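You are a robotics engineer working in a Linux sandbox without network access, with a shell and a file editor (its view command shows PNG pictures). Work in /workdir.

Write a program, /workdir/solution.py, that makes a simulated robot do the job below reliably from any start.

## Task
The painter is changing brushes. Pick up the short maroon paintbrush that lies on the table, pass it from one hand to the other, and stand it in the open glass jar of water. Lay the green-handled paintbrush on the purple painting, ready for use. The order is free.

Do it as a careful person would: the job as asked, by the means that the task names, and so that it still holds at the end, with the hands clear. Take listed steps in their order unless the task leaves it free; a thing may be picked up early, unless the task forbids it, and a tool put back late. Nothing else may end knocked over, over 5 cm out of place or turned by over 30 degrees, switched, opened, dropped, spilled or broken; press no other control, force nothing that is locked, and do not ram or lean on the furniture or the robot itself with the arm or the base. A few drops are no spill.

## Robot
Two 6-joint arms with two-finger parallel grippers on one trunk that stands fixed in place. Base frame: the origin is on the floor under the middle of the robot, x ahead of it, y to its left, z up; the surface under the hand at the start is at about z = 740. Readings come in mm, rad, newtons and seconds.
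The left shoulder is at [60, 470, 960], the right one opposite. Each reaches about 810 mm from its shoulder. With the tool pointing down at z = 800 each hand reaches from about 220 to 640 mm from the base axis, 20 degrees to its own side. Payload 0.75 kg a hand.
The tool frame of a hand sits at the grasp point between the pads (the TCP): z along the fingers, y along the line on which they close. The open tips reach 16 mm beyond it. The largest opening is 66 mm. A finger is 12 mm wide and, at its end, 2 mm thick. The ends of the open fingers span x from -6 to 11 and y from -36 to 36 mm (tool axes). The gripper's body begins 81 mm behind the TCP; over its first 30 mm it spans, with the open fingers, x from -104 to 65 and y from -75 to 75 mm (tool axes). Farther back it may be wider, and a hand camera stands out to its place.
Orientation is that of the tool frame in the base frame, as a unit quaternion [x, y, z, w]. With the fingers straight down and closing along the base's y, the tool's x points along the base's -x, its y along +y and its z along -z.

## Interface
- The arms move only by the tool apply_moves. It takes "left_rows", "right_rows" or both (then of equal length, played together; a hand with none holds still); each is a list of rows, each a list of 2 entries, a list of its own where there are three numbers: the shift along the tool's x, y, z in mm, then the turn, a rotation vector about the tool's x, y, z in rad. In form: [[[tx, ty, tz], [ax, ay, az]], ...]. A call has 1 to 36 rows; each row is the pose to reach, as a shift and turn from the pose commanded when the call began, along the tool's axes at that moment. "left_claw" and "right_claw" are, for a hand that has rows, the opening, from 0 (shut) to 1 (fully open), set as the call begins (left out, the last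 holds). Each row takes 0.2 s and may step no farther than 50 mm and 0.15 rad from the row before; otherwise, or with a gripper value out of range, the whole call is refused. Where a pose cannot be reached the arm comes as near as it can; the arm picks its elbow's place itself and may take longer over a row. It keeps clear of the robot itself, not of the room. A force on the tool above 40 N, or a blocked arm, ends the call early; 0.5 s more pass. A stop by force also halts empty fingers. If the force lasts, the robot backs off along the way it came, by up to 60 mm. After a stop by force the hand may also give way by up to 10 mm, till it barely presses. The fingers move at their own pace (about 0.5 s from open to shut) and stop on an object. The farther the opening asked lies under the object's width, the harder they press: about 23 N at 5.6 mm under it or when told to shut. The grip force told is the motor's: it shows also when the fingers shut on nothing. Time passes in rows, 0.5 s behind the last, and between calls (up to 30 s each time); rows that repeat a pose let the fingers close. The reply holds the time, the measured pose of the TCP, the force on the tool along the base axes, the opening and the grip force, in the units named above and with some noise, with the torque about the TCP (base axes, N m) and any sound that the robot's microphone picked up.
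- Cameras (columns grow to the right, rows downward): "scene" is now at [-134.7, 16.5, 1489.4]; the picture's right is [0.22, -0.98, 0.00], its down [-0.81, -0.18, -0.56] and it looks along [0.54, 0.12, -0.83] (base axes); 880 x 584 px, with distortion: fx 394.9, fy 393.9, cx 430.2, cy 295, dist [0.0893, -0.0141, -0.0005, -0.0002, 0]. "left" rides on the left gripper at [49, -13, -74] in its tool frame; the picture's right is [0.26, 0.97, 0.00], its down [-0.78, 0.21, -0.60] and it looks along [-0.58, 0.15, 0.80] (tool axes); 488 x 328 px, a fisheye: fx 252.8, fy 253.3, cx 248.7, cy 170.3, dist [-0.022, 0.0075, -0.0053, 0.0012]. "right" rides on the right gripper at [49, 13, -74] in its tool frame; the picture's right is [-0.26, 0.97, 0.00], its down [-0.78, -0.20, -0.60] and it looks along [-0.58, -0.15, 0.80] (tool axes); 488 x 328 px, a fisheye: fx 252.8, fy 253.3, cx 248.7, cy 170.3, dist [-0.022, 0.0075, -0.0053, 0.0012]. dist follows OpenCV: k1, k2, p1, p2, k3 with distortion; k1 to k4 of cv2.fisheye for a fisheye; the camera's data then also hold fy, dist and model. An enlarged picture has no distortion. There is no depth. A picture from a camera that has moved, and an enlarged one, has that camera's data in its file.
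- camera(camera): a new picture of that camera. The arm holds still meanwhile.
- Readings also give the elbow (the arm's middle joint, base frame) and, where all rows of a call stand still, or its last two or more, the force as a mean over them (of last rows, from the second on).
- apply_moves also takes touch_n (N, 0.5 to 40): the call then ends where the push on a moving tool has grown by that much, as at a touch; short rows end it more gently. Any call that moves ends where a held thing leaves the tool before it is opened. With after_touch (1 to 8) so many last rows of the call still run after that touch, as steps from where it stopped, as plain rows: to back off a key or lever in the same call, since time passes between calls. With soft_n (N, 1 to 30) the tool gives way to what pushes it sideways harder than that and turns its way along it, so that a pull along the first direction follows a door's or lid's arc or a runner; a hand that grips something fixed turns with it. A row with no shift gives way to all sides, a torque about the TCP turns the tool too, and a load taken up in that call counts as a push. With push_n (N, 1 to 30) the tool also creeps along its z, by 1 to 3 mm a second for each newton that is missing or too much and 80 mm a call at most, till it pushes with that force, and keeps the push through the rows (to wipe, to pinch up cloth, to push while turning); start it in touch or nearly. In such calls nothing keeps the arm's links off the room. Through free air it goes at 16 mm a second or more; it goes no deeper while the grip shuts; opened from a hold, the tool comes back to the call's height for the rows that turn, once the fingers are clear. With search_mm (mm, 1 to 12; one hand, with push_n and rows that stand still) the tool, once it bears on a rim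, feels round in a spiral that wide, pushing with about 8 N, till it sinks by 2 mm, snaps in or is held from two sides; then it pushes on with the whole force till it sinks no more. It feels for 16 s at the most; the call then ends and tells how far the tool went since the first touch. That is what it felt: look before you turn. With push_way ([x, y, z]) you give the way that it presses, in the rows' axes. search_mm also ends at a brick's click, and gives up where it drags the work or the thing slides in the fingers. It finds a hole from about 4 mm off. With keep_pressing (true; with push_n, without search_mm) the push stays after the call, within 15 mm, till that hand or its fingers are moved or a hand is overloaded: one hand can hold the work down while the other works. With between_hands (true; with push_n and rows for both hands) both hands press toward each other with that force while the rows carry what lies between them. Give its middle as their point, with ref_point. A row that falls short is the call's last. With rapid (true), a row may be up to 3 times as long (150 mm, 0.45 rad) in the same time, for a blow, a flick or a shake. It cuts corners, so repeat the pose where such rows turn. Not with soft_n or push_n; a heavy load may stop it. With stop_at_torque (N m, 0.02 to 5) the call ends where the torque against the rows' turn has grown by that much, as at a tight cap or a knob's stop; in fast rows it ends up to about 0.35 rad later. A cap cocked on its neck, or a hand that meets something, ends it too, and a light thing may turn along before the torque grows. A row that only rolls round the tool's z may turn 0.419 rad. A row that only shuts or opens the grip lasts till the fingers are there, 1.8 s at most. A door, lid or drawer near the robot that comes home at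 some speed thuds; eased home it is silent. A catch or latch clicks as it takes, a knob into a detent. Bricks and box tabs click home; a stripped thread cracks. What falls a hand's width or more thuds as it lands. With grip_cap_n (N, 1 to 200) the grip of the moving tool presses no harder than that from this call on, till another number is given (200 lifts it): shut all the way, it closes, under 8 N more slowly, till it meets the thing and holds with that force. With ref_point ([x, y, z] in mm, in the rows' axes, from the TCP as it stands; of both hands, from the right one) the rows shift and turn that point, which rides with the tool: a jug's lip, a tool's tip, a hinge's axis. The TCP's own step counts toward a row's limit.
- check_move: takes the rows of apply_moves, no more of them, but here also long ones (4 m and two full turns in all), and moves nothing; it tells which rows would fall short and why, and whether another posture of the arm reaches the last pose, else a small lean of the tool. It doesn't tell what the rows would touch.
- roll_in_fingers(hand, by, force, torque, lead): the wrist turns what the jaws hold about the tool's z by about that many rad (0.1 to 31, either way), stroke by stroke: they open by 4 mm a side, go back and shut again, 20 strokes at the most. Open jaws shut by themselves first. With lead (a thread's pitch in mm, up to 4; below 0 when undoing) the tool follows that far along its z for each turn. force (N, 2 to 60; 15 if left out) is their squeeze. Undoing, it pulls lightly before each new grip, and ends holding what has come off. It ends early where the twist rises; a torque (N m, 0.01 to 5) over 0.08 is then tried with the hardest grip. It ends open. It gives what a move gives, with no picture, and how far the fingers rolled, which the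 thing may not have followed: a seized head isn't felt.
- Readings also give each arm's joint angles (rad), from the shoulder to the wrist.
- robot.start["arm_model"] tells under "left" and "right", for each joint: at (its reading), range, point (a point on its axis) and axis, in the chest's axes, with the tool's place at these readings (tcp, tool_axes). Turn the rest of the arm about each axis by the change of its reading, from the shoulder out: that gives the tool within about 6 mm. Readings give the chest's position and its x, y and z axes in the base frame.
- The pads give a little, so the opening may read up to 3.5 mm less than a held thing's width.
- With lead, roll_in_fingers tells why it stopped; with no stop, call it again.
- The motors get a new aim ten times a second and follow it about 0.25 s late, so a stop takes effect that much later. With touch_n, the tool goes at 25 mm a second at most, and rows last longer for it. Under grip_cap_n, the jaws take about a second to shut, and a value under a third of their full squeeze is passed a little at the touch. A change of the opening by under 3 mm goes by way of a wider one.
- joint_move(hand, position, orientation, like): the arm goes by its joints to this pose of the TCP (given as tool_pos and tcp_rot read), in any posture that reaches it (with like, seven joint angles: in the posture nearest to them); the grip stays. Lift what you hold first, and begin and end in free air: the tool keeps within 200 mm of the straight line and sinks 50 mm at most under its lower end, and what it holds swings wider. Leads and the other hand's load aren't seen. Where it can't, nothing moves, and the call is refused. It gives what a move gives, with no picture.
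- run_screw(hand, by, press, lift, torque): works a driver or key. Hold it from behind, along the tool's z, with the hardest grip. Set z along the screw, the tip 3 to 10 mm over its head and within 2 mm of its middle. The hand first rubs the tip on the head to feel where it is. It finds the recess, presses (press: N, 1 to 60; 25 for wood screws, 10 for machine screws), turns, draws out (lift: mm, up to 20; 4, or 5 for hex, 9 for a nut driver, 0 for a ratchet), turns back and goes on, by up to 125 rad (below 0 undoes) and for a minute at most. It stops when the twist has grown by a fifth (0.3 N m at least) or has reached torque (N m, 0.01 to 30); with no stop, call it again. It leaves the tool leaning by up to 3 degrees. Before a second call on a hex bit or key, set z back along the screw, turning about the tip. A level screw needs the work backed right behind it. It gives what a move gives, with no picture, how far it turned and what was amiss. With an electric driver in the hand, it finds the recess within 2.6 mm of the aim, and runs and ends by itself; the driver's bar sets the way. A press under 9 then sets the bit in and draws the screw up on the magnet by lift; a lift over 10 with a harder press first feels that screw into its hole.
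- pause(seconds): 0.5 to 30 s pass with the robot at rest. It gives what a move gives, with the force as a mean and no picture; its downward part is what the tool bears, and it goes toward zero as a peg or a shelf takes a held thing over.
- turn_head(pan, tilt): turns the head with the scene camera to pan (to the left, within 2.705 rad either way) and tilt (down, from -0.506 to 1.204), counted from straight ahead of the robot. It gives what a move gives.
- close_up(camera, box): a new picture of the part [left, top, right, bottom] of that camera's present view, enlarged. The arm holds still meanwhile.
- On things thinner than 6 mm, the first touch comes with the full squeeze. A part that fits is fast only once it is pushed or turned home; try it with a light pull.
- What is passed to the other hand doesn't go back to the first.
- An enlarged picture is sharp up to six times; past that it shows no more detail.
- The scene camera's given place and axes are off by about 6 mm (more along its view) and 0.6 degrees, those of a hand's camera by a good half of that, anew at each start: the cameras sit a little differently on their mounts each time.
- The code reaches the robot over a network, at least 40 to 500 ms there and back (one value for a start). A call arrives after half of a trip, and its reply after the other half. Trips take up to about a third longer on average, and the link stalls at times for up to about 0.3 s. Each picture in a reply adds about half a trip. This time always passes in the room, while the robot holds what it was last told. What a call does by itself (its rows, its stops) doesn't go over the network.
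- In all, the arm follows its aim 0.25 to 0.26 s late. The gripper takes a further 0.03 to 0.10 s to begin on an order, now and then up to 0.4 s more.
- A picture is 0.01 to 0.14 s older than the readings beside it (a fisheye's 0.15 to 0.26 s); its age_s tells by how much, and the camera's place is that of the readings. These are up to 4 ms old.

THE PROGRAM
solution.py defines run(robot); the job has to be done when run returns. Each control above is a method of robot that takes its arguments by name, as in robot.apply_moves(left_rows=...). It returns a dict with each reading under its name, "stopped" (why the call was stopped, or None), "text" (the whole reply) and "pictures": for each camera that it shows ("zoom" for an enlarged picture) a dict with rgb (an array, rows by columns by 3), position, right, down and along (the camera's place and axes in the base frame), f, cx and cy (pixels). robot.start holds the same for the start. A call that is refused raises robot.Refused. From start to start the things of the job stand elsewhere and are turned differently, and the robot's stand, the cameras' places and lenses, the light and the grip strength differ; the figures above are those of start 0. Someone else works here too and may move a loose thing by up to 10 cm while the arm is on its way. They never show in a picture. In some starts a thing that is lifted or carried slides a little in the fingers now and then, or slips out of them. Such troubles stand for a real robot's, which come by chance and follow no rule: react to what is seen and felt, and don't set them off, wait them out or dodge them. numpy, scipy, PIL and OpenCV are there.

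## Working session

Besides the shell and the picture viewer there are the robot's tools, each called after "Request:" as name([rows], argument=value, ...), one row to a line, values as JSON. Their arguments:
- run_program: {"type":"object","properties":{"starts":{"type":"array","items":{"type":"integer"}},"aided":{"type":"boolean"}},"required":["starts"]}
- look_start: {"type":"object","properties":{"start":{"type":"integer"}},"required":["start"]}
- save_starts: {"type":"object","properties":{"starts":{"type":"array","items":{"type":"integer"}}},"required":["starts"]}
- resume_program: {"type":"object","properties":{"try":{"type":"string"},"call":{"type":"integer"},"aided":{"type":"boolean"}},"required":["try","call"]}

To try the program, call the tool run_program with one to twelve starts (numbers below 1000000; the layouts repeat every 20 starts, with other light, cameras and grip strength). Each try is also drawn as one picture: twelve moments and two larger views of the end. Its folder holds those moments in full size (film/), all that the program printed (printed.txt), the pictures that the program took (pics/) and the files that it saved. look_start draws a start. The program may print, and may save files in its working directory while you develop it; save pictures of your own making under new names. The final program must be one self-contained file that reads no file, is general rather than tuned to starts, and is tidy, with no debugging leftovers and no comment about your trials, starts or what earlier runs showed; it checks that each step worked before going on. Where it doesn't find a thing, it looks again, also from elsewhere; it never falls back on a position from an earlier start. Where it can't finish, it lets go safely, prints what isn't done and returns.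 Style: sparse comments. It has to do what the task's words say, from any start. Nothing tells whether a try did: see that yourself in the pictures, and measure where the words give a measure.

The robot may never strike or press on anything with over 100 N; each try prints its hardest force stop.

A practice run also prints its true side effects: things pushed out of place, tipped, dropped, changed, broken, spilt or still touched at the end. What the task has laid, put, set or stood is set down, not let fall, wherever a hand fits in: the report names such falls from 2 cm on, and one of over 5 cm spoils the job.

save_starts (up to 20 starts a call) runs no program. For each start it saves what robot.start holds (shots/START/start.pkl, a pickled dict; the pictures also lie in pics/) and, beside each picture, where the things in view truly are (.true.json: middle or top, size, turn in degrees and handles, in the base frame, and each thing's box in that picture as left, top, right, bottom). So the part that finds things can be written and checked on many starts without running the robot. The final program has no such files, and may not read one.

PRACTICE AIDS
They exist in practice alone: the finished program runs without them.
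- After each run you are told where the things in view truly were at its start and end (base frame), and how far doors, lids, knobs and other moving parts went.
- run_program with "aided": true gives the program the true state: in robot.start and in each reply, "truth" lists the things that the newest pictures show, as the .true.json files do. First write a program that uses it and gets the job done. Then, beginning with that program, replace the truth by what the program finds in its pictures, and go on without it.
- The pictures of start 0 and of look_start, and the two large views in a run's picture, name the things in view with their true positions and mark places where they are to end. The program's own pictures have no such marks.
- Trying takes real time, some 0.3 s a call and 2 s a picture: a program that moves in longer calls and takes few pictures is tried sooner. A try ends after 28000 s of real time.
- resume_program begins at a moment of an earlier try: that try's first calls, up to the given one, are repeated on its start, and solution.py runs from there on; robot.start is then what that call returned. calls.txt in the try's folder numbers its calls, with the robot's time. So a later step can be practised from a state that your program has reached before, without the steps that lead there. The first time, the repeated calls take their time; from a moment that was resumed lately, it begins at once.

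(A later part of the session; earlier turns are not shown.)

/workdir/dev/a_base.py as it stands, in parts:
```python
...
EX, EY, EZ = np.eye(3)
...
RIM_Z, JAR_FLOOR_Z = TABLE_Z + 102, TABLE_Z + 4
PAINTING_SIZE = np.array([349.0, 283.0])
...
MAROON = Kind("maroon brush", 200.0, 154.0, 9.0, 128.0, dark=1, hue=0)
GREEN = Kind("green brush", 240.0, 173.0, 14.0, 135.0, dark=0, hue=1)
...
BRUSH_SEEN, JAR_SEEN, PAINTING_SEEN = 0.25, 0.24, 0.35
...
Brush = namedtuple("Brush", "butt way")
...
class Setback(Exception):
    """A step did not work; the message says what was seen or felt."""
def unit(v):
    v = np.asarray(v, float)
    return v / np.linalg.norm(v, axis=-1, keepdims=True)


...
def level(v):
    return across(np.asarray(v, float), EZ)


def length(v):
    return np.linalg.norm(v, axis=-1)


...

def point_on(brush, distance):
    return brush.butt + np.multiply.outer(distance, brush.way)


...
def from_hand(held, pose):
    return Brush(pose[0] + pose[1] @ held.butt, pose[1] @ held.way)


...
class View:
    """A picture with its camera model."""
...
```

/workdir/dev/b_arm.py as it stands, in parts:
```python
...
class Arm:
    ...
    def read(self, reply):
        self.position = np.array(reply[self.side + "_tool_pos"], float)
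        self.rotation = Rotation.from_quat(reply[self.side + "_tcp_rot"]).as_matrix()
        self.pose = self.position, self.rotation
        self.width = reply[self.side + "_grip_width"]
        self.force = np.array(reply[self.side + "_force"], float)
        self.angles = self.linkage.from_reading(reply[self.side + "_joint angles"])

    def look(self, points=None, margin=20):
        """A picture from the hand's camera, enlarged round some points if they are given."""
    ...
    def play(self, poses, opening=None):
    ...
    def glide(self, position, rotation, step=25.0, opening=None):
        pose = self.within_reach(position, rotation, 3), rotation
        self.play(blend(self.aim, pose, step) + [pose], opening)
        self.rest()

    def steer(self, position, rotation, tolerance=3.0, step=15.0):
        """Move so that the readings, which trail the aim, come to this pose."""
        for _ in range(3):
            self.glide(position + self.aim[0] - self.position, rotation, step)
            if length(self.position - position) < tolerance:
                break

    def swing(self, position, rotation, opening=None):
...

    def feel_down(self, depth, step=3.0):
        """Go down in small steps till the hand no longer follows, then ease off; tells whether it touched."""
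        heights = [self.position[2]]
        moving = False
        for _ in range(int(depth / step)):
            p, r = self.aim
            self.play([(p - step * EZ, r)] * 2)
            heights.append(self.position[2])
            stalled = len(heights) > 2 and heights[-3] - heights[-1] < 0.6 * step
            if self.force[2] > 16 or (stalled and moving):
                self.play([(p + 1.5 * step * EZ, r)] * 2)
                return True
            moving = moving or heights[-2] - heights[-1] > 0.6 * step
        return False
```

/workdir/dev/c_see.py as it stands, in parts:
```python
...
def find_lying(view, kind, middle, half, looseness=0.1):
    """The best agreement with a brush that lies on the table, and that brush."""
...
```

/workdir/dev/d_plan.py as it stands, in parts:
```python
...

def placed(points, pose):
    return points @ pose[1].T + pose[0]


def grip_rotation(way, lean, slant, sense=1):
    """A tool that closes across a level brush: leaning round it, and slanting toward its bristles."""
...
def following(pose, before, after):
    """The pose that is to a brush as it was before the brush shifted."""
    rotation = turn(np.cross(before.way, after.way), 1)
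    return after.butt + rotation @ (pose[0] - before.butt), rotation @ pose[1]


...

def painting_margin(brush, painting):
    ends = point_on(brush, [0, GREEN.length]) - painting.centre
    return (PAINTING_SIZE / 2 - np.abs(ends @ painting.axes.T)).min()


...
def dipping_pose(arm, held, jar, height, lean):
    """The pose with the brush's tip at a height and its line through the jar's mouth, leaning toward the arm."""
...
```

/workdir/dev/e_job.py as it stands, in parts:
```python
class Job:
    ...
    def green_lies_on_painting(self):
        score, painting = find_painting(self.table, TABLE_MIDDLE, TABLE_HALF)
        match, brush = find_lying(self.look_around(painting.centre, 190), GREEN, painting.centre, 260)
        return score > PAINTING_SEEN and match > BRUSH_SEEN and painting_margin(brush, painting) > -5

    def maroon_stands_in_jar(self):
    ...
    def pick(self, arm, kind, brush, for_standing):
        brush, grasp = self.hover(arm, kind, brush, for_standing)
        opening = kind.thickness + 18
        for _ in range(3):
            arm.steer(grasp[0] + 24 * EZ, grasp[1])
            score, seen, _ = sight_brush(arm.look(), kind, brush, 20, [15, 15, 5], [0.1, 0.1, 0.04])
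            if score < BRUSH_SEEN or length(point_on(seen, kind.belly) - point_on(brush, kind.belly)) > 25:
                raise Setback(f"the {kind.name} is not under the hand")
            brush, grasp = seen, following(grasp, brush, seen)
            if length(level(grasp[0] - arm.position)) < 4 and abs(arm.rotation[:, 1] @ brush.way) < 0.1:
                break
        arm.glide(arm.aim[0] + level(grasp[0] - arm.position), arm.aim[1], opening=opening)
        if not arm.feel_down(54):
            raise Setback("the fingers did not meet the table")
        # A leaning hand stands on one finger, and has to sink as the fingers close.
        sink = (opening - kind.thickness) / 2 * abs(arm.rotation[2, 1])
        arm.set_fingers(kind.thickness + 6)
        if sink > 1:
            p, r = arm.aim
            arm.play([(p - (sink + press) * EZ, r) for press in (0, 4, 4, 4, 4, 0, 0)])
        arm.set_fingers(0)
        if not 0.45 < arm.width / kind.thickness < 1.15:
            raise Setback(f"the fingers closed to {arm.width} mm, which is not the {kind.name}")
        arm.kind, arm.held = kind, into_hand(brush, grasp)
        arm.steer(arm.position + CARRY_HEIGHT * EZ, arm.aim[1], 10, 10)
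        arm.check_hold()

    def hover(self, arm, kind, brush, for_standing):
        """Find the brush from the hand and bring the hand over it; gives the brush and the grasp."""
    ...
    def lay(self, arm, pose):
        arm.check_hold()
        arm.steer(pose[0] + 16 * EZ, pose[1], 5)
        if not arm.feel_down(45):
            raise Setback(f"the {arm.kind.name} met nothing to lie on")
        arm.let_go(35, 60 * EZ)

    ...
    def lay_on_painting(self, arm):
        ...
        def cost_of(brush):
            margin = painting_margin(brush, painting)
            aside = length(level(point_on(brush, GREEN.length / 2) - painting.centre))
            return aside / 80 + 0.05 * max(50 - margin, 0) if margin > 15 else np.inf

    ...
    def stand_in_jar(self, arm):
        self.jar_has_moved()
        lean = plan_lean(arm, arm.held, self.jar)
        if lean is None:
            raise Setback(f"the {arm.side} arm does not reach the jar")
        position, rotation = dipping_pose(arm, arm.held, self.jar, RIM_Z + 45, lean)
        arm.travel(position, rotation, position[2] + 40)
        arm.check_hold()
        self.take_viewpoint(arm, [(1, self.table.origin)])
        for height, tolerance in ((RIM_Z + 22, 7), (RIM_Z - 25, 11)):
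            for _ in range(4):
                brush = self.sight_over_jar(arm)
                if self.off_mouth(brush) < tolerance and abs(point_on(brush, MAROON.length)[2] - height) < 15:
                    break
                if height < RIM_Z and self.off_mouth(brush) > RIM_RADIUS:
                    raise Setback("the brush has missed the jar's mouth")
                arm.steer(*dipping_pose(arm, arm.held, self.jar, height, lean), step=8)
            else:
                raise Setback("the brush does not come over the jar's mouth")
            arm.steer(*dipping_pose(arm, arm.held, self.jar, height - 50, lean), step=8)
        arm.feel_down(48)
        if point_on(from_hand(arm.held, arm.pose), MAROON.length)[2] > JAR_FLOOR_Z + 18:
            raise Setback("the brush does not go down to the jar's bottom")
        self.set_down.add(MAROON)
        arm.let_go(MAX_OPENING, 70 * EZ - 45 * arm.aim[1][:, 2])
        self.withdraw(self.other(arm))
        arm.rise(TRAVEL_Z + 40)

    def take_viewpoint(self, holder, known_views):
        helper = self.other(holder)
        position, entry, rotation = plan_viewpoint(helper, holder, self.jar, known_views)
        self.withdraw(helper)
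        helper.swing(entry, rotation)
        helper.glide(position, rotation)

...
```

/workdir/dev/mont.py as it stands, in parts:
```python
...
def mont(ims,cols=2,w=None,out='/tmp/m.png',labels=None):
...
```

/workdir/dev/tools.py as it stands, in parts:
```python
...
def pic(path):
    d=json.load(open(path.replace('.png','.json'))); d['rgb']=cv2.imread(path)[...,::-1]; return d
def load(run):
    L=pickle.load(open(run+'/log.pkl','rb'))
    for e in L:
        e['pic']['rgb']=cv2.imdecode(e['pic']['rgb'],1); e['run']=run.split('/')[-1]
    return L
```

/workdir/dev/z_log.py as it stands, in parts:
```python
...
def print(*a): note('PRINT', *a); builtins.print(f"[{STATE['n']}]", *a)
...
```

```bash
cd /workdir; cat > dev/v.sh <<'E'
#!/bin/sh
sed 's/  */ /g' /workdir/runs/$1/out.txt | grep -v -E "park|set_fingers|find_mount" | awk -v a=${2:-0} -v b=${3:-9999} '{n=substr($1,2)+0; if(n>=a&&n<=b)print}' | cut -c1-190
E
chmod +x dev/v.sh; dev/v.sh 010_start49 60 130; echo; dev/v.sh 010_start58 135 154
```

```text
[64 95s] Arm.feel_down left at [516.2 212. 760.8] lag [-2.4 1.3 -5.7] w 12.5 F [-11.7 6.1 3.3] q [-0. 1.1 1.1] True 
[68 101s] Arm.let_go left at [510. 216.3 797.9] lag [ -8.6 5.6 -28.6] w 35.4 F [ 0.5 0.2 -8.5] q [-0. 1.2 1.1] 
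[68 101s] > Job.survey
[77 114s] find_jar -> (0.49 [365. -12. 842.]) 3.7s
[77 114s] > Job.green_lies_on_painting
[77 114s] find_painting -> (0.78 P([508. 228. 744.],[ 0. 100. 0.])) 0.3s
[78 114s] find_lying pic14 g -> (0.54 B([523.6 177.5 747. ],[ 0.4 100. -0. ])) 1.5s
[78 114s] Job.green_lies_on_painting -> False 1.8s
[78 114s] > Job.fetch g
[78 114s] find_lying g -> (0.54 B([524.2 178.1 747. ],[ -0.1 100. -0. ])) 1.8s
[78 114s] find_painting -> (0.78 P([508. 228. 744.],[ 0. 100. 0.])) 0.3s
[78 114s] plan_grasps g -> ((0.17 ([524. 313.1 756. ] x[ -0.1 100. 0. ]z[ 0. 0. -100.]))) 0.1s
[78 114s] plan_grasps g -> ((0.17 ([524. 313.1 756. ] x[ -0.1 100. 0. ]z[ 0. 0. -100.]))) 0.1s
[80 130s] Arm.travel left at [523.2 335.7 904.6] lag [-0.8 1.1 -2.4] w 65.9 F [ 2. -0.6 4.2] q [0. 1.3 1.3] 
[81 130s] find_jar pic15 -> (0.49 [365. -12. 842.]) 0.2s
[82 130s] find_lying pic16 g -> (0.97 B([523.5 341.5 753.7],[ 0.4 -100. 1.2])) 0.6s
[82 130s] find_jar pic16 -> (0.08 [377. -63. 850.]) 0.1s
[82 130s] plan_grasps g -> ((0.37 ([524. 220.5 764.1] x[ -0.4 100. 0. ]z[ 0. 0. -100.]))) 0.1s
[82 130s] plan_grasps g -> ((0.37 ([524. 220.5 764.1] x[ -0.4 100. 0. ]z[ 0. 0. -100.]))) 0.1s
[86 140s] Arm.travel left at [523. 325.9 904. ] lag [-0.6 0.9 -3. ] w 65.9 F [-0.5 0.6 5. ] q [-0. 1.3 1.3] 
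[87 140s] find_jar pic17 -> (0.49 [365. -12. 842.]) 0.2s
[88 140s] find_lying pic18 g -> (0.98 B([522.9 341.3 753.5],[ 0.4 -100. 0.4])) 0.6s
[88 140s] find_jar pic18 -> (0.08 [377. -58. 850.]) 0.1s
[88 140s] plan_grasps g -> ((0.37 ([523.4 220.3 762.9] x[ -0.4 100. 0. ]z[ 0. 0. -100.]))) 0.1s
[94 152s] Arm.steer left at [522.6 220.6 786.1] lag [-1.9 0.8 -4.8] w 40.0 F [-0.5 2. 4.7] q [-0. 1.1 1.1] 
[95 152s] sight_brush pic19 g -> (0.51 B([514.9 347.5 749.7],[ 1. -100. 0.6]) S(135,[173.])) 0.2s
[101 160s] Arm.steer left at [516.7 227.1 783.9] lag [ -7.9 3.5 -22.1] w 40.0 F [-2.7 0.2 -5. ] q [-0. 1.1 1.1] 
[102 160s] sight_brush pic20 g -> (0.51 B([514.2 347.7 753.2],[ 1.7 -100. -1.3]) S(147,[173.])) 0.1s
[121 184s] Arm.feel_down left at [522.7 224.1 760.7] lag [-1.4 1. -4.8] w 31.5 F [-5.5 2.7 5.6] q [-0. 1.1 1.1] True 
[127 194s] Arm.steer left at [523.6 223.8 795.3] lag [ -8.1 4.7 -27.8] w 11.8 F [ 0.2 0. -8.2] q [-0. 1.2 1.1] 
[128 194s] sight_brush pic21 g -> (0.42 B([520.4 344.7 788.3],[ 2.7 -99.9 -2.7]) S(104,[173.])) 0.1s
[128 194s] Arm.check_hold left at [523.6 223.8 795.3] lag [ -8.1 4.7 -27.8] w 11.8 F [ 0.2 0. -8.2] q [-0. 1.2 1.1] B([121. -0. 9.4],[-100. 0. -0.4])
[129 194s] find_painting pic22 -> (0.79 P([502. 234. 744.],[ 0. 100. 0.])) 0.3s

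[139 205s] Arm.steer left at [492.9 134.7 875.2] lag [ -4.3 1. -17.2] w 50.0 F [-10.9 4.6 -4.5] q [-0.7 1.3 -2.4] 
[140 205s] sight_brush pic25 m -> (0.64 B([461.9 177.3 865.9],[ 55.2 -83. 8.2]) S(146,[0])) 0.1s
[144 212s] PRINT Setback: the right arm was stopped: out of reach
[144 212s] > Job.recover
[154 230s] sight_brush pic26 m -> (0.56 B([466.1 179.2 873.1],[ 51.4 -85.7 1.7]) S(129,[0])) 0.1s
[154 230s] Arm.check_hold left at [494.6 135.3 877.4] lag [ -2.6 1.6 -15. ] w 5.4 F [ 1.2 -0.2 -0.4] q [-0.7 1.3 -2.4] B([-49.9 0.3 -10.5],[96. -0.6 27.9])
[154 230s] > Job.stand_in_jar left
```

```bash
cd /workdir; dev/v.sh 010_start53 0 130; cat dev/mont.py dev/tools.py
```

```text
[0 0s] > Job.survey
[12 14s] find_jar -> (0.48 [ 307. -271. 842.]) 4.3s
[12 14s] > Job.fetch g
[12 14s] find_lying g -> (0.83 B([504. 169.5 747.1],[88.1 47.3 -0.1])) 1.0s
[12 14s] find_painting -> (0.79 P([ 520. -138. 744.],[70.7 70.7 0. ])) 0.3s
[12 14s] plan_grasps g -> ((0.85 ([621. 233.6 755.8] x[-85.7 -48.7 -17.2]z[ 21.8 -3.9 -97.5]))) 0.1s
[12 14s] plan_grasps g -> () 0.0s
[12 14s] plan_grasps g -> ((0.85 ([621. 233.6 755.8] x[-85.7 -48.7 -17.2]z[ 21.8 -3.9 -97.5]))) 0.1s
[14 25s] Arm.travel left at [518.6 178.2 893.6] lag [ -0.7 2.5 -13.4] w 65.9 F [12.8 -8. 3.3] q [-0. 1.5 -1.1] 
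[15 25s] find_jar pic3 -> (0.45 [ 307. -271. 842.]) 0.2s
[16 25s] find_lying pic4 g -> (0.97 B([505.4 183. 750.3],[89. 45.4 -4.2])) 0.6s
[16 25s] find_jar pic4 -> (0.00 [ 232. -346. 834.]) 0.1s
[16 25s] plan_grasps g -> ((0.84 ([623.7 244.6 753.4] x[-86.7 -46.9 -17.2]z[ 21.7 -4.3 -97.5]))) 0.1s
[24 37s] Arm.steer left at [625.7 244.5 776.6] lag [ -4.8 0.2 -10.3] w 40.0 F [-21.7 9.3 3.3] q [ 0. 1. -0.9] 
[25 37s] sight_brush pic5 g -> (0.48 B([505.3 186.9 750.5],[89. 45.4 -3.7]) S(116,[173.])) 0.1s
[31 43s] Arm.steer left at [624.8 249.3 781.7] lag [ -8.5 4.2 -26.5] w 40.0 F [-9.5 5. -4.1] q [ 0. 1.1 -0.9] 
[32 43s] sight_brush pic6 g -> (0.47 B([505.1 186.9 749.7],[89. 45.4 -3.1]) S(113,[173.])) 0.1s
[41 52s] Arm.feel_down left at [626.8 247. 780.5] lag [ -4.9 2.6 -17.2] w 32.1 F [-15.7 6.5 -0.9] q [ 0. 1.1 -0.9] True 
[44 57s] PRINT Setback: the fingers closed to 0.0 mm, which is not the green brush
[44 57s] > Job.recover
[55 74s] > Job.survey
[59 75s] find_jar -> (0.46 [ 307. -271. 842.]) 4.1s
[59 75s] > Job.fetch g
[59 75s] find_lying g -> (0.83 B([504.2 169.5 747.1],[88.1 47.3 -0.1])) 1.0s
[59 75s] find_painting -> (0.79 P([ 520. -138. 744.],[70.7 70.7 0. ])) 0.3s
[59 75s] plan_grasps g -> ((0.85 ([621.2 233.7 755.8] x[-85.7 -48.7 -17.2]z[ 21.8 -3.9 -97.5]))) 0.1s
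[59 75s] plan_grasps g -> () 0.0s
[59 75s] plan_grasps g -> ((0.85 ([621.2 233.7 755.8] x[-85.7 -48.7 -17.2]z[ 21.8 -3.9 -97.5]))) 0.1s
[61 86s] Arm.travel left at [516.4 178.7 889.7] lag [ -3.2 2.9 -17.3] w 65.9 F [11.1 -7.3 1.6] q [-0. 1.5 -1.1] 
[62 86s] find_jar pic10 -> (0.45 [ 307. -271. 842.]) 0.2s
[63 86s] find_lying pic11 g -> (0.97 B([505.8 183. 749.6],[89.1 45.3 -3.5])) 0.6s
[63 86s] find_jar pic11 -> (0.00 [ 232. -346. 834.]) 0.2s
[63 86s] plan_grasps g -> ((0.84 ([624.1 244.5 753.7] x[-86.7 -46.8 -17.2]z[ 21.7 -4.3 -97.5]))) 0.1s
[71 98s] Arm.steer left at [625.7 244.3 777.2] lag [-3.3 3. -9. ] w 40.0 F [-24.7 11.1 3.9] q [ 0. 1. -0.9] 
[72 98s] sight_brush pic12 g -> (0.48 B([504.8 186.6 750.1],[89.1 45.4 -3. ]) S(115,[173.])) 0.1s
[78 104s] Arm.steer left at [624.2 248.7 783.2] lag [ -9.8 3.3 -26.3] w 40.0 F [-10.5 2.6 -4.4] q [ 0.1 1.1 -0.9] 
[79 104s] sight_brush pic13 g -> (0.47 B([504.7 186.8 748.8],[89.1 45.4 -2.2]) S(112,[173.])) 0.1s
[99 124s] Arm.feel_down left at [630.1 246. 759.7] lag [-2.7 0.9 -6.3] w 32.1 F [-8.8 3. 5.7] q [ 0.1 1. -0.9] True 
[106 134s] Arm.steer left at [633.5 246.2 800.8] lag [ -8.2 4.7 -29.8] w 12.5 F [-7.2 4.2 -7.2] q [ 0.1 1.2 -0.9] 
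[107 134s] sight_brush pic14 g -> (0.29 B([506.5 179.3 799.8],[88.2 46.1 -9.6]) S(82,[173.])) 0.1s
[107 134s] Arm.check_hold left at [633.5 246.2 800.8] lag [ -8.2 4.7 -29.8] w 12.5 F [-7.2 4.2 -7.2] q [ 0.1 1.2 -0.9] B([132.1 -0.7 -19. ],[-97.8 0.5 20.7])
[108 134s] find_painting pic15 -> (0.82 P([ 520. -138. 744.],[70.7 70.7 0. ])) 0.2s
[108 134s] > Job.put_aside left
[112 146s] Arm.travel left at [381. 3.5 788.1] lag [-1.7 0.1 -2.7] w 12.5 F [ 1.4 -4.5 3.7] q [ 0.2 1.2 -1.4] 
[112 146s] > Job.lay left ([382.7 3.4 755.8] x[-94.6 -24.8 -20.7]z[ 20. 5.4 -97.8])
[113 146s] sight_brush pic16 g -> (0.25 B([252.5 -28.8 775.7],[97. 24.4 1.8]) S(76,[])) 0.1s
[113 146s] Arm.check_hold left at [381. 3.5 788.1] lag [-1.7 0.1 -2.7] w 12.5 F [ 1.4 -4.5 3.7] q [ 0.2 1.2 -1.4] B([132.1 -0.7 -19. ],[-97.8 0.5 20.7])
[115 149s] Arm.steer left at [381.7 4.8 770.1] lag [-2.7 1.5 -4.4] w 12.5 F [-0.8 1. 5.2] q [ 0.2 1.1 -1.4] 
[121 155s] Arm.feel_down left at [383.3 4.8 761.1] lag [-1.1 1.5 -5.9] w 12.5 F [ 5.9 -12.5 4.4] q [ 0.2 1.1 -1.4] True 
[126 162s] Arm.let_go left at [379.3 13. 797.4] lag [ -5.1 9.7 -29.6] w 35.4 F [ 6.2 -10.4 -7.1] q [ 0.2 1.2 -1.4] 
[126 162s] PRINT Setback: the left arm does not reach the painting
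[126 162s] > Job.recover
import sys,cv2,numpy as np
def mont(ims,cols=2,w=None,out='/tmp/m.png',labels=None):
    ims=[cv2.imread(i) if isinstance(i,str) else i for i in ims]
    if w: ims=[cv2.resize(i,(w,int(i.shape[0]*w/i.shape[1])),interpolation=cv2.INTER_AREA if w<i.shape[1] else cv2.INTER_CUBIC) for i in ims]
    H=max(i.shape[0] for i in ims);W=max(i.shape[1] for i in ims)
    rows=(len(ims)+cols-1)//cols
    o=np.zeros((rows*H,cols*W,3),np.uint8)
    for k,i in enumerate(ims):
        if i.ndim==2: i=np.dstack([i]*3)
        y,x=k//cols*H,k%cols*W
        o[y:y+i.shape[0],x:x+i.shape[1]]=i
        if labels: cv2.putText(o,str(labels[k]),(x+3,y+14),0,0.5,(0,255,255),1)
    cv2.imwrite(out,o)
if __name__=='__main__':
    mont(sys.argv[3:],int(sys.argv[1]),int(sys.argv[2]) or None,labels=[a.split('/')[-1][:-4] for a in sys.argv[3:]])
import sys,json,pickle,glob,os
sys.path.insert(0,'/workdir/dev')
import numpy as np,cv2
from mont import mont
def truth(s):
    T={}
    for c in ['left','right','scene']:
        for t in json.load(open(f'/workdir/shots/{s%20}/pics/000_{c}.true.json'))['things']:
            if t['name']=='flat paintbrush' and t['size'][0]!=240: continue
            T[t['name']]=t
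    return T
def start(s): return pickle.load(open(f'/workdir/shots/{s}/start.pkl','rb'))
def pic(path):
    d=json.load(open(path.replace('.png','.json'))); d['rgb']=cv2.imread(path)[...,::-1]; return d
def load(run):
    L=pickle.load(open(run+'/log.pkl','rb'))
    for e in L:
        e['pic']['rgb']=cv2.imdecode(e['pic']['rgb'],1); e['run']=run.split('/')[-1]
    return L
```

```bash
cd /workdir; sed -n '140,147p' runs/010_start58/calls.txt | cut -c1-400; dev/v.sh 010_start58 100 134; dev/v.sh 010_start53 270 315 | grep -v -E "find_jar|sight_brush"
```

```text
140 205.1 s close_up
141 206.8 s apply_moves
142 208.5 s apply_moves
143 210.1 s apply_moves
144 212.0 s apply_moves
145 213.3 s pause
146 214.6 s apply_moves
147 217.1 s apply_moves
[107 153s] Arm.feel_down right at [ 561. -239.6 756.5] lag [-2.1 -0.5 -6.3] w 27.2 F [8.2 4.4 5.9] q [0. 1.2 0.8] True 
[113 162s] Arm.steer right at [ 563.6 -239.6 793.4] lag [ -7.5 -4.3 -29. ] w 7.5 F [-4.7 -1.8 -5.8] q [0. 1.3 0.8] 
[114 162s] sight_brush pic19 m -> (0.28 B([ 442.4 -189.4 791.7],[ 91.9 -38.6 -8. ]) S(109,[])) 0.1s
[114 162s] Arm.check_hold right at [ 563.6 -239.6 793.4] lag [ -7.5 -4.3 -29. ] w 7.5 F [-4.7 -1.8 -5.8] q [0. 1.3 0.8] B([127.9 0. 5.9],[-99.9 -0. 4.4])
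[114 162s] > Job.hand_over right
[115 162s] find_jar pic20 -> (0.45 [530. -97. 842.]) 0.2s
[115 162s] plan_handover -> (([531.1 55.5 885.7] x[-46.7 88.4 -2.2]z[ 77.1 39.5 -50. ]) ([502.8 128.1 883.2] x[ 63.3 -68.9 35.3]z[-19.1 -58.1 -79.1])) 1.7s
[119 177s] Arm.travel right at [530.8 55.6 879.1] lag [-0.3 0.1 -6.6] w 7.5 F [0.9 2.9 4.7] q [-1.2 0.4 2.9] 
[120 177s] sight_brush pic21 m -> (0.36 B([475.9 178. 873.8],[ 48.8 -87.2 -2.1]) S(96,[154.])) 0.1s
[120 177s] Arm.check_hold right at [530.8 55.6 879.1] lag [-0.3 0.1 -6.6] w 7.5 F [0.9 2.9 4.7] q [-1.2 0.4 2.9] B([127.9 0. 5.9],[-99.9 -0. 4.4])
[123 187s] Arm.travel left at [516.3 177.2 933.7] lag [-1.3 2.3 -5.7] w 66.0 F [ 5. -0.3 5. ] q [-0.7 1.4 -2.4] 
[124 187s] sight_brush pic22 m -> (0.61 B([472. 176.4 881.8],[ 48.9 -87.2 -0.4]) S(140,[0])) 0.1s
[127 192s] Arm.steer left at [507.2 154.1 915.5] lag [ 0.3 2.8 -4. ] w 50.0 F [4. 0.1 6.2] q [-0.7 1.3 -2.4] 
[128 192s] sight_brush pic23 m -> (0.63 B([470.2 175. 878.3],[ 51.3 -85.8 2.3]) S(144,[0])) 0.1s
[131 196s] Arm.steer left at [498.9 132.4 882.6] lag [ 1.2 2.5 -4.5] w 50.0 F [ 3.9 -1. 4.9] q [-0.7 1.3 -2.4] 
[132 196s] sight_brush pic24 m -> (0.64 B([465.6 175.8 870.4],[ 53.8 -84.1 6. ]) S(146,[0])) 0.1s
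[270 351s] Arm.let_go right at [494.6 -76.3 872.5] lag [ -3.8 0.2 -28.6] w 34.6 F [19.1 10. -9.7] q [1.4 1.3 2.6] 
[278 365s] Arm.check_hold left at [401.2 -24.1 884. ] lag [ -1.5 1.6 -10.1] w 5.5 F [-3.6 6.7 0.9] q [0.4 1.1 1.5] B([-47.7 -0.3 -16.8],[91.7 0.5 39.9])
[278 365s] > Job.stand_in_jar left
[279 365s] plan_lean -> 0.09 0.0s
[283 376s] Arm.travel left at [ 303. -251.7 1009.2] lag [ 2.5 -0.3 -26.5] w 5.5 F [ 6.8 -19.9 3.4] q [-0. 0.3 -0. ] 
[284 376s] Arm.check_hold left at [ 303. -251.7 1009.2] lag [ 2.5 -0.3 -26.5] w 5.5 F [ 6.8 -19.9 3.4] q [-0. 0.3 -0. ] B([-47.7 -0.3 -16.8],[91.7 0.5 39.9])
[284 376s] plan_viewpoint -> ([ 238.8 -389.2 1035. ] [ 203.8 -449.8 1035. ] x[-45.6 -79. -40.8]z[ 20.4 35.4 -91.3]) 0.1s
[288 383s] > Job.sight_over_jar left
[291 384s] Job.sight_over_jar -> B([ 299.8 -258.2 1055. ],[ 3.1 -9.9 -99.5]) 0.6s
[295 390s] Arm.steer left at [ 302.4 -245.6 1017.5] lag [ -1.4 -1.4 -37.2] w 5.5 F [-3.1 10.9 -6.8] q [-0. 0.5 0. ] 
[295 390s] > Job.sight_over_jar left
[298 390s] Job.sight_over_jar -> B([ 301.7 -255.5 1062.7],[ 1. -3.5 -99.9]) 0.6s
[300 393s] Arm.steer left at [ 302.7 -245.6 1019.7] lag [ -1. -2.2 -35.1] w 5.5 F [-2.2 4.7 -5.6] q [-0. 0.5 0. ] 
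[300 393s] > Job.sight_over_jar left
[303 394s] Job.sight_over_jar -> B([ 302.4 -255.7 1064.6],[ 1.1 -3.7 -99.9]) 0.6s
[307 399s] Arm.steer left at [ 303.2 -244.2 1017.5] lag [ 1.3 -2.2 -42.8] w 5.5 F [-2.6 4.4 -8. ] q [-0. 0.5 0. ] 
[307 399s] > Job.sight_over_jar left
[310 400s] Job.sight_over_jar -> B([ 302. -254.4 1062.9],[ 0.7 -2.8 -100. ]) 0.6s
[312 403s] Arm.steer left at [ 303. -244.3 1020.2] lag [ 1.5 -1.7 -40. ] w 5.5 F [-1.9 5.3 -7.3] q [-0. 0.5 0. ] 
[312 403s] PRINT Setback: the brush does not come over the jar's mouth
[312 403s] > Job.recover
```

```bash
cd /workdir; cat > dev/p.py <<'E'
import sys
exec(open('/workdir/dev/lib.py').read())
ims=[];lab=[]
cols,w=int(sys.argv[1]),int(sys.argv[2])
for a in sys.argv[3:]:
    r,ns=a.split(':'); L=load('/workdir/runs/'+r)
    for n in ns.split(','):
        ims.append(L[int(n)]['pic']['rgb'][...,::-1].copy()); lab.append(r[4:]+' '+n+' '+L[int(n)]['cam'])
mont(ims,cols,w,labels=lab)
E
python3 dev/p.py 3 500 010_start49:14 010_start51:5,7 010_start58:22,25,26
```

```text
(no output)
```

View /tmp/m.png

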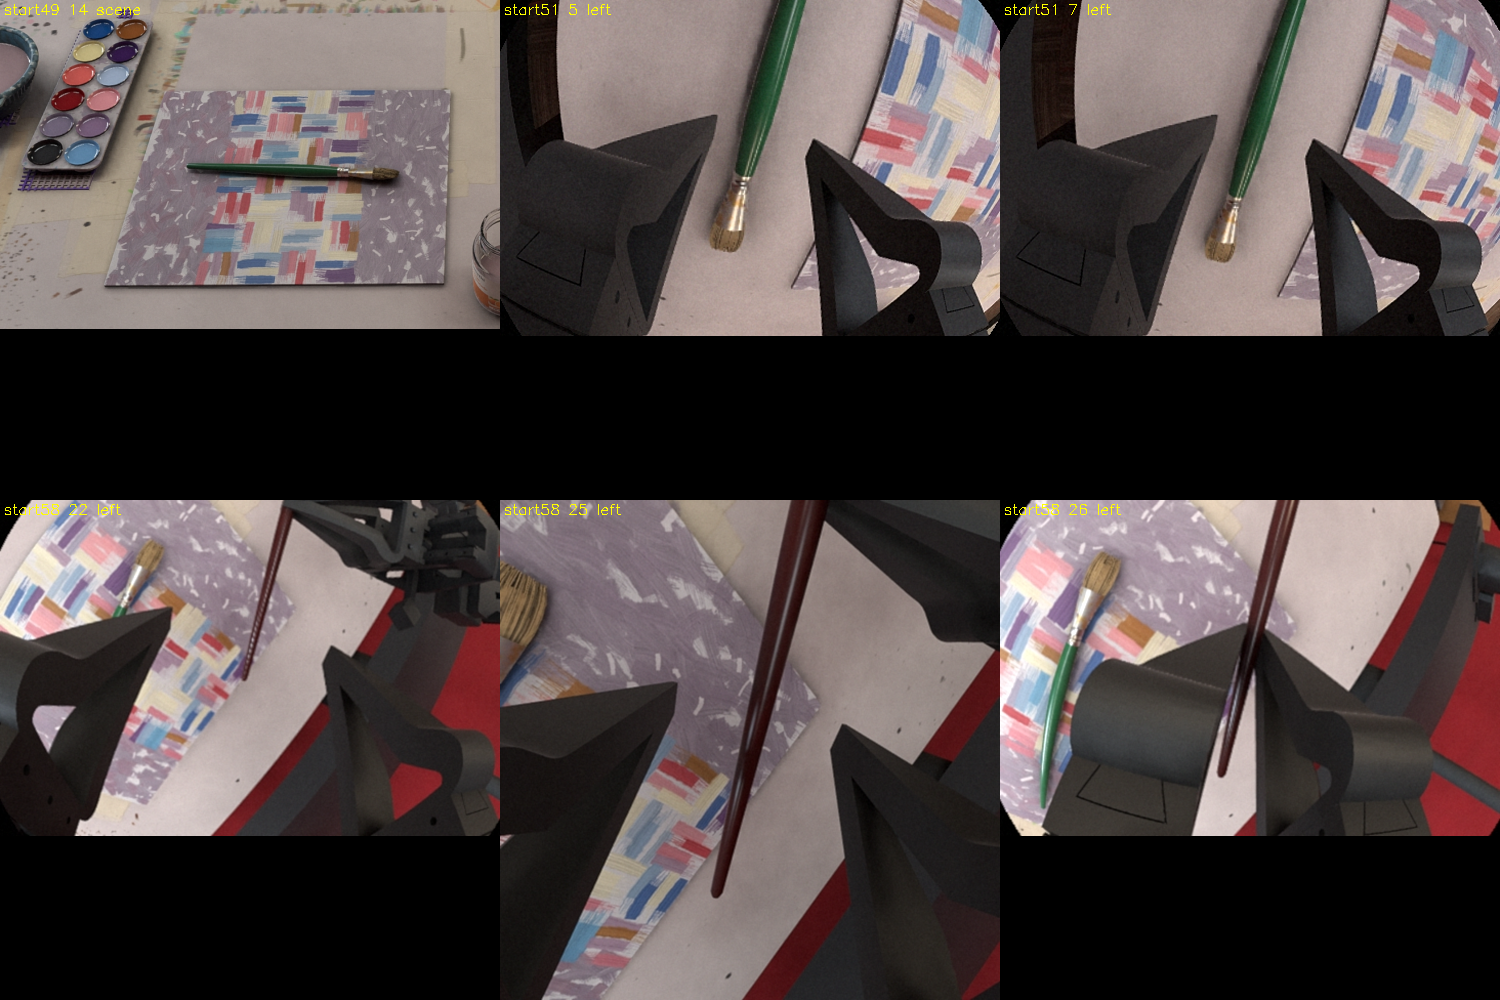

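```bash
cd /workdir; cat > /tmp/a.py <<'E'
exec(open('/workdir/dev/lib.py').read())
L=load('/workdir/runs/010_start49'); v=View(L[14]['pic'])
sb=sight_brush
def sight_brush(*a):
    r=sb(*a); print(a[2].butt,a[2].way,'->',round(r[0],2),r[1], r[2] and r[2].places); return r
find_lying(v,GREEN,np.array([508,228,744.]),260)
sight_brush(v,GREEN,Brush(np.array([516,347,751.]),-EY),40,[40,40,1],[.3,.3,.01])
E
python3 /tmp/a.py; for r in runs/009_* runs/010_*; do grep -h -B3 feel_down $r/out.txt | sed 's/  */ /g' | grep -E "feel_down" | awk '{printf "%s | ", $0}' | sed -E 's/\[[0-9]+ [0-9]+s\] Arm.feel_down (l|r)[a-z]* at \[ ?[-0-9.]+ +[-0-9.]+ +([0-9.]+) ?\] lag \[ ?[-0-9.]+ +[-0-9.]+ +([-0-9.]+) ?\] w [0-9.]+ F \[ ?[-0-9.]+ +[-0-9.]+ +([-0-9.]+) ?\] q \[[^]]*\] (T|F)[a-z]* /\1 \2 \3 \4 \5/g'; echo; done
```

```text
[516.7 204.9 747. ] [0.1 1.  0. ] -> 0.54 Brush(butt=array([523.6, 177.5, 747. ]), way=array([ 0.,  1., -0.])) [  0. 173.]
[511.4 144.6 747. ] [0.1 1.  0. ] -> 0.21 Brush(butt=array([519.2, 118.5, 747. ]), way=array([0., 1., 0.])) []
[527.2 325.6 747. ] [-0.1 -1.  -0. ] -> 0.38 Brush(butt=array([529.6, 354.8, 747.1]), way=array([-0.1, -1. , -0. ])) [  0. 173.]
[532.5 385.9 747. ] [-0.1 -1.  -0. ] -> 0.38 Brush(butt=array([529.8, 355.3, 747. ]), way=array([-0.1, -1. , -0. ])) [  0. 173.]
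[554.6 161.7 747. ] [-0.6  0.8  0. ] -> 0.19 Brush(butt=array([518.2, 108.2, 747. ]), way=array([0., 1., 0.])) []
[589.4 112.1 747. ] [-0.6  0.8  0. ] -> 0.09 Brush(butt=array([522.5, 105.3, 747. ]), way=array([-0.,  1.,  0.])) []
[485.2 260.9 747. ] [ 0.6 -0.8 -0. ] -> 0.38 Brush(butt=array([529.6, 353.4, 747.1]), way=array([-0.1, -1. , -0. ])) [  0. 173.]
[450.4 310.5 747. ] [ 0.6 -0.8 -0. ] -> 0.2 Brush(butt=array([510.6, 368.4, 747. ]), way=array([ 0.1, -1. , -0. ])) [173.]
[592.1 446.  747. ] [1. 0. 0.] -> 0.0 None None
[531.5 446.  747. ] [1. 0. 0.] -> 0.0 None None
[713.2 446.  747. ] [-1. -0. -0.] -> 0.0 None None
[773.7 446.  747. ] [-1. -0. -0.] -> 0.0 None None
[516. 347. 751.] [-0. -1. -0.] -> 0.38 Brush(butt=array([525.8, 353.9, 751.3]), way=array([-0.1, -1. , -0. ])) [  0. 173.]
l 756.1 -3.9 -3.6 T | l 760.2 -6.2 2.1 T | r 756.1 -4.7 7.3 T | l 899.3 -3.9 3.1 T | 
l 756.7 -2.4 5.8 T | l 758.9 -6.2 3.3 T | r 756. -5. 5.3 T | l 891.4 -9.5 2.8 T | 
l 756.8 -3.5 8. T | l 760.2 -7.4 2.2 T | r 756.5 -4.2 0.8 T | l 895.2 -8.1 2.6 T | 
l 757.6 -3.7 -4.9 T | l 760.1 -5.6 3.7 T | r 755.3 -3.7 6.4 T | l 899.4 -6.1 0.2 T | 
l 761.1 -3.3 -0.2 T | l 762.2 -6.6 3.4 T | r 761.4 -8.4 1.2 T | l 886.9 -6. 0.6 T | 
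l 759.1 -4.5 -2.3 T | l 762.3 -5.8 1.8 T | r 756.6 -6.5 5.8 T | l 896.7 -5.1 1.2 T | 
l 756.5 -4.5 -7.9 T | l 760.7 -5.3 3.4 T | r 756.2 -5. 6.2 T | l 885.8 -9.7 0.9 T | 
l 756.5 -4.9 -9.9 T | l 760.5 -4.4 2.4 T | r 756. -5.3 1.6 T | l 896.3 -4.7 0.1 T | 
l 758.3 -4.4 5. T | l 761.3 -7.5 3. T | r 761.2 -8.2 6.9 T | l 899.2 -6.8 0.9 T | 
l 756.7 -5.2 -4.1 T | l 760.8 -5.7 3.3 T | l 760.7 -4.8 5.6 T | l 760.6 -5. 5.2 T | r 755.7 -6.7 4.7 T | l 897.1 -6.9 -0.2 T | 
l 758.5 -1.1 5.6 F | l 758.5 -3.4 4.4 T | l 761.8 -8. 2.3 T | r 759. -8.8 4.1 T | r 760.3 -6.7 3.5 T | l 760.1 -5.5 5.4 T | r 889.3 -4.8 4. T | 
l 780.5 -17.2 -0.9 T | l 759.7 -6.3 5.7 T | l 761.1 -5.9 4.4 T | r 760.4 -8.6 5.4 T | r 763.5 -7.4 3.3 T | r 757.5 -4.8 -9.4 T | l 892.7 -14.9 1.1 T | 
l 764.2 -4.2 -2.4 T | l 764.9 -5.2 3.8 T | r 754.9 -6.7 2.3 T | l 889.9 -4.8 1.9 T | 
l 756.1 -5.3 -4.3 T | l 760.3 -3.8 5.2 T | r 756.5 -6.3 5.9 T | l 893.8 -10.8 1.3 T | 
l 759.7 -5.8 -7.7 T | l 761.3 -4.6 3.9 T | r 756.2 -4.5 7. T | l 890.3 -5.9 1.2 T | 
```

```bash
cd /workdir; python3 - <<'E'
def sub(p,*pairs):
    s=open(p).read()
    for a,b in pairs:
        assert s.count(a)==1,(p,a,s.count(a))
        s=s.replace(a,b)
    open(p,'w').write(s)
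sub('dev/d_plan.py',
('''def painting_margin(brush, painting):
    ends = point_on(brush, [0, GREEN.length]) - painting.centre
    return (PAINTING_SIZE / 2 - np.abs(ends @ painting.axes.T)).min()''',
'''def painting_margin(points, painting):
    return (PAINTING_SIZE / 2 - np.abs((points - painting.centre) @ painting.axes.T)).min()'''))
sub('dev/b_arm.py',
('''    def steer(self, position, rotation, tolerance=3.0, step=15.0):
        """Move so that the readings, which trail the aim, come to this pose."""
        for _ in range(3):
            self.glide(position + self.aim[0] - self.position, rotation, step)
            if length(self.position - position) < tolerance:
                break
''','''    def steer(self, place, rotation, tolerance=3.0, step=15.0, point=0 * EX):
        """Move so that by the readings, which trail the aim, a point of the tool comes to a place."""
        for _ in range(3):
            lag = placed(point, self.aim) - placed(point, self.pose)
            self.glide(place + lag - rotation @ point, rotation, step)
            if length(placed(point, self.pose) - place) < tolerance:
                break
'''),
('''    def feel_down(self, depth, step=3.0):
        """Go down in small steps till the hand no longer follows, then ease off; tells whether it touched."""
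        heights = [self.position[2]]
        moving = False
        for _ in range(int(depth / step)):
            p, r = self.aim
            self.play([(p - step * EZ, r)] * 2)
            heights.append(self.position[2])
            stalled = len(heights) > 2 and heights[-3] - heights[-1] < 0.6 * step
            if self.force[2] > 16 or (stalled and moving):
                self.play([(p + 1.5 * step * EZ, r)] * 2)
                return True
            moving = moving or heights[-2] - heights[-1] > 0.6 * step
        return False
''','''    def feel_down(self, expected, step=3.0):
        """Go down in small steps till the hand no longer follows, then ease off; tells whether it touched."""
        heights = [self.position[2]]
        while heights[-1] > expected - 20 and self.aim[0][2] > heights[-1] - 30:
            p, r = self.aim
            self.play([(p - step * EZ, r)] * 2)
            heights.append(self.position[2])
            # Friction also stalls the arm, until it has got going.
            stalled = len(heights) > 2 and heights[-3] - heights[-1] < 0.6 * step
            if self.force[2] > 16 or (stalled and heights[-1] < min(heights[0] - 5, expected + 14)):
                self.play([(p + 1.5 * step * EZ, r)] * 2)
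                return True
        return False
'''))
sub('dev/d_plan.py',('''def placed(points, pose):
    return points @ pose[1].T + pose[0]


''',''))
sub('dev/a_base.py',('''def point_on(brush''','''def placed(points, pose):
    return points @ pose[1].T + pose[0]


def point_on(brush'''))
sub('dev/e_job.py',
('''        return score > PAINTING_SEEN and match > BRUSH_SEEN and painting_margin(brush, painting) > -5
''','''        return (score > PAINTING_SEEN and match > BRUSH_SEEN
                and painting_margin(point_on(brush, [0, GREEN.handle]), painting) > 0)
'''),
("margin = painting_margin(brush, painting)","margin = painting_margin(point_on(brush, [0, GREEN.length]), painting)"),
('''        brush, grasp = self.hover(arm, kind, brush, for_standing)
        opening = kind.thickness + 18
        for _ in range(3):
            arm.steer(grasp[0] + 24 * EZ, grasp[1])
            score, seen, _ = sight_brush(arm.look(), kind, brush, 20, [15, 15, 5], [0.1, 0.1, 0.04])
            if score < BRUSH_SEEN or length(point_on(seen, kind.belly) - point_on(brush, kind.belly)) > 25:
                raise Setback(f"the {kind.name} is not under the hand")
            brush, grasp = seen, following(grasp, brush, seen)
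''','''        expected, planned = self.hover(arm, kind, brush, for_standing)
        grasp, opening = planned, kind.thickness + 18
        for _ in range(3):
            arm.steer(level(grasp[0]) + (planned[0][2] + 24) * EZ, grasp[1])
            score, brush, _ = sight_brush(arm.look(), kind, expected, 20, [15, 15, 2], [0.1, 0.1, 0.03])
            if score < BRUSH_SEEN or length(point_on(brush, kind.belly) - point_on(expected, kind.belly)) > 25:
                raise Setback(f"the {kind.name} is not under the hand")
            grasp = following(planned, expected, brush)
'''),
("arm.feel_down(54)","arm.feel_down(grasp[0][2])"),
("arm.feel_down(45)","arm.feel_down(pose[0][2])"),
("arm.steer(*dipping_pose(arm, arm.held, self.jar, height, lean), step=8)","self.dip(arm, height, lean)"),
("arm.steer(*dipping_pose(arm, arm.held, self.jar, height - 50, lean), step=8)","self.dip(arm, height - 50, lean)"),
('''        arm.feel_down(48)
        if point_on(from_hand(arm.held, arm.pose), MAROON.length)[2] > JAR_FLOOR_Z + 18:
''','''        bottom = dipping_pose(arm, arm.held, self.jar, JAR_FLOOR_Z, lean)[0][2]
        arm.feel_down(bottom)
        if arm.position[2] > bottom + 18:
'''),
('''    def take_viewpoint(''','''    def dip(self, arm, height, lean):
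        """Bring the brush's tip to a height on its way into the jar, allowing for the arm's sag."""
        tip, sag = point_on(arm.held, MAROON.length), arm.aim[1][2, 2] - arm.rotation[2, 2]
        wanted, raised = (dipping_pose(arm, arm.held, self.jar, height, angle) for angle in (lean, lean + sag))
        arm.steer(placed(tip, wanted), raised[1], 4, 8, tip)

    def take_viewpoint('''))
E
cat > dev/ed.py <<'E'
def sub(p,*pairs):
    p='/workdir/dev/'+p
    s=open(p).read()
    for a,b in pairs:
        assert s.count(a)==1,(p,a,s.count(a))
        s=s.replace(a,b)
    open(p,'w').write(s)
E
dev/build.sh z_log.py
cat > /tmp/a.py <<'E'
exec(open('/workdir/dev/lib.py').read())
import re
for r in sorted(glob.glob('/workdir/runs/009*')+glob.glob('/workdir/runs/010*')):
    L=load(r); lines=open(r+'/out.txt').read().split('\n'); exp=None; out=[]
    for l in lines:
        m=re.match(r'.*find_lying pic(\d+) (.) -> \([\d.]+ B\(\[(.*?)\],\[(.*?)\]',l)
        if m and L[int(m[1])]['cam']!='scene': exp=Brush(np.array(m[3].split(),float),unit(np.array(m[4].split(),float)))
        if 'feel_down' in l: exp=None
        m=re.match(r'.*sight_brush pic(\d+) (.) -> \(([\d.]+)',l)
        if m and exp:
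            e=L[int(m[1])]; v=View(e['pic']); p,R,w,o=e[e['cam']]; v.origin=p+R@o; k=GREEN if m[2]=='g' else MAROON
            s,b,_=sight_brush(v,k,exp,20,[15,15,2],[.1,.1,.03]); out.append(f"{m[2]} {m[3]}>{s:.2f} {point_on(b,k.belly)-point_on(exp,k.belly)}")
    print(r[-7:],*out)
E
python3 /tmp/a.py
```

```text
start41 g 0.45>0.45 [-0.2 -2.  -1.3] m 0.69>0.70 [-0.2 -2.4 -0. ]
start42 g 0.42>0.40 [ -2.9 -14.7  -2.4] g 0.46>0.45 [ -2.3 -14.2  -2.5] m 0.70>0.70 [-7.6  7.5 -0.5] m 0.68>0.69 [-7.3  8.5 -0.2] m 0.71>0.72 [-7.2  7.7 -0.1]
start47 g 0.58>0.57 [ 4.9  1.6 -3.9] g 0.60>0.59 [ 5.   1.7 -3.6] m 0.92>0.92 [-3.3 -0.9 -0.9]
start40 g 0.97>0.96 [ -8.8 -10.2  -1.7] g 0.97>0.97 [ -8.9 -11.   -1.7] m 0.87>0.87 [-6.3  5.4 -1.9] m 0.73>0.87 [-6.1  5.9 -1.5]
start43 g 0.57>0.57 [ 0.8 -7.8  2.1] g 0.54>0.54 [ 1.6 -7.5  2.3] m 0.96>0.95 [10.8 -8.2  2.2] m 0.96>0.94 [11.6 -7.   3. ]
start44 g 0.51>0.51 [-3.7  1.8 -2.9] m 0.55>0.55 [7.7 4.1 1.2] m 0.54>0.54 [7.9 4.2 1.1]
start45 g 0.45>0.44 [ 7.8 13.5 -0.5] g 0.42>0.42 [ 6.4 13.6  0.1] g 0.43>0.43 [ 6.1 13.6 -0. ] m 0.63>0.53 [ 2.  -0.8 -0.4]
start46 g 0.47>0.47 [ 0.8  2.7 -0.7] m 0.81>0.80 [ 5.9 -1.5 -1.2] m 0.89>0.79 [ 6.8  0.5 -1.2]
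start48 g 0.43>0.41 [-1.5 11.3 -3.3] g 0.46>0.44 [-0.2 11.7 -3.3] m 0.55>0.55 [  2.  -11.6   2. ] m 0.48>0.48 [  2.3 -11.8   2.3] m 0.48>0.48 [  2.3 -11.3   2.3]
start49 g 0.43>0.42 [-12.3   8.   -4.1] g 0.41>0.39 [-12.8  11.9  -1. ] g 0.51>0.50 [-7.3  7.  -2.6] g 0.51>0.51 [-7.   6.7 -2.2] m 0.81>0.80 [ 1.1 -1.8 -0.8]
start51 g 0.34>0.36 [-1.1 13.  -0.9] g 0.40>0.49 [-1.4  9.5 -3. ] g 0.41>0.57 [-1.7  7.5 -4.8] g 0.39>0.37 [-1.7 12.2 -1.1] g 0.38>0.39 [-2.1 12.8 -1.1] m 0.45>0.45 [-3.7  4.   0. ] m 0.49>0.49 [-4.   4.4 -0. ] m 0.97>0.97 [ 1.8  7.7 -0.1] m 0.96>0.96 [2.3 7.8 0.1]
start53 g 0.48>0.47 [-0.2  3.8  0.8] g 0.47>0.47 [0.  4.  0.7] g 0.48>0.47 [-0.9  3.8  0.9] g 0.47>0.47 [-1.   4.   0.9] g 0.49>0.50 [ 0.6 -8.3 -3.3] g 0.49>0.49 [ 1.5 -8.3 -3.1] m 0.94>0.94 [-5.8 -5.  -0.7] m 0.94>0.94 [-6.5 -5.8 -0.7]
start56 g 0.51>0.51 [4.7 1.8 5. ] g 0.54>0.55 [ 5.5 -3.1  5.2] g 0.52>0.52 [ 5.9 -2.6  5.5] m 0.47>0.47 [-1.6 -1.9 -1.3]
start58 g 0.47>0.45 [-8.2  9.7 -3.6] g 0.53>0.52 [-6.4  7.3 -3.9] m 0.45>0.44 [8.  3.4 1.9] m 0.44>0.44 [7.8 3.3 2.5]
start59 g 0.43>0.43 [ 5.1 10.9 -2.5] g 0.49>0.48 [ 5.5 10.1 -2.7] m 0.45>0.45 [ 3.4 -7.4 -1.4] m 0.47>0.46 [ 3.2 -7.9 -1.2]
```

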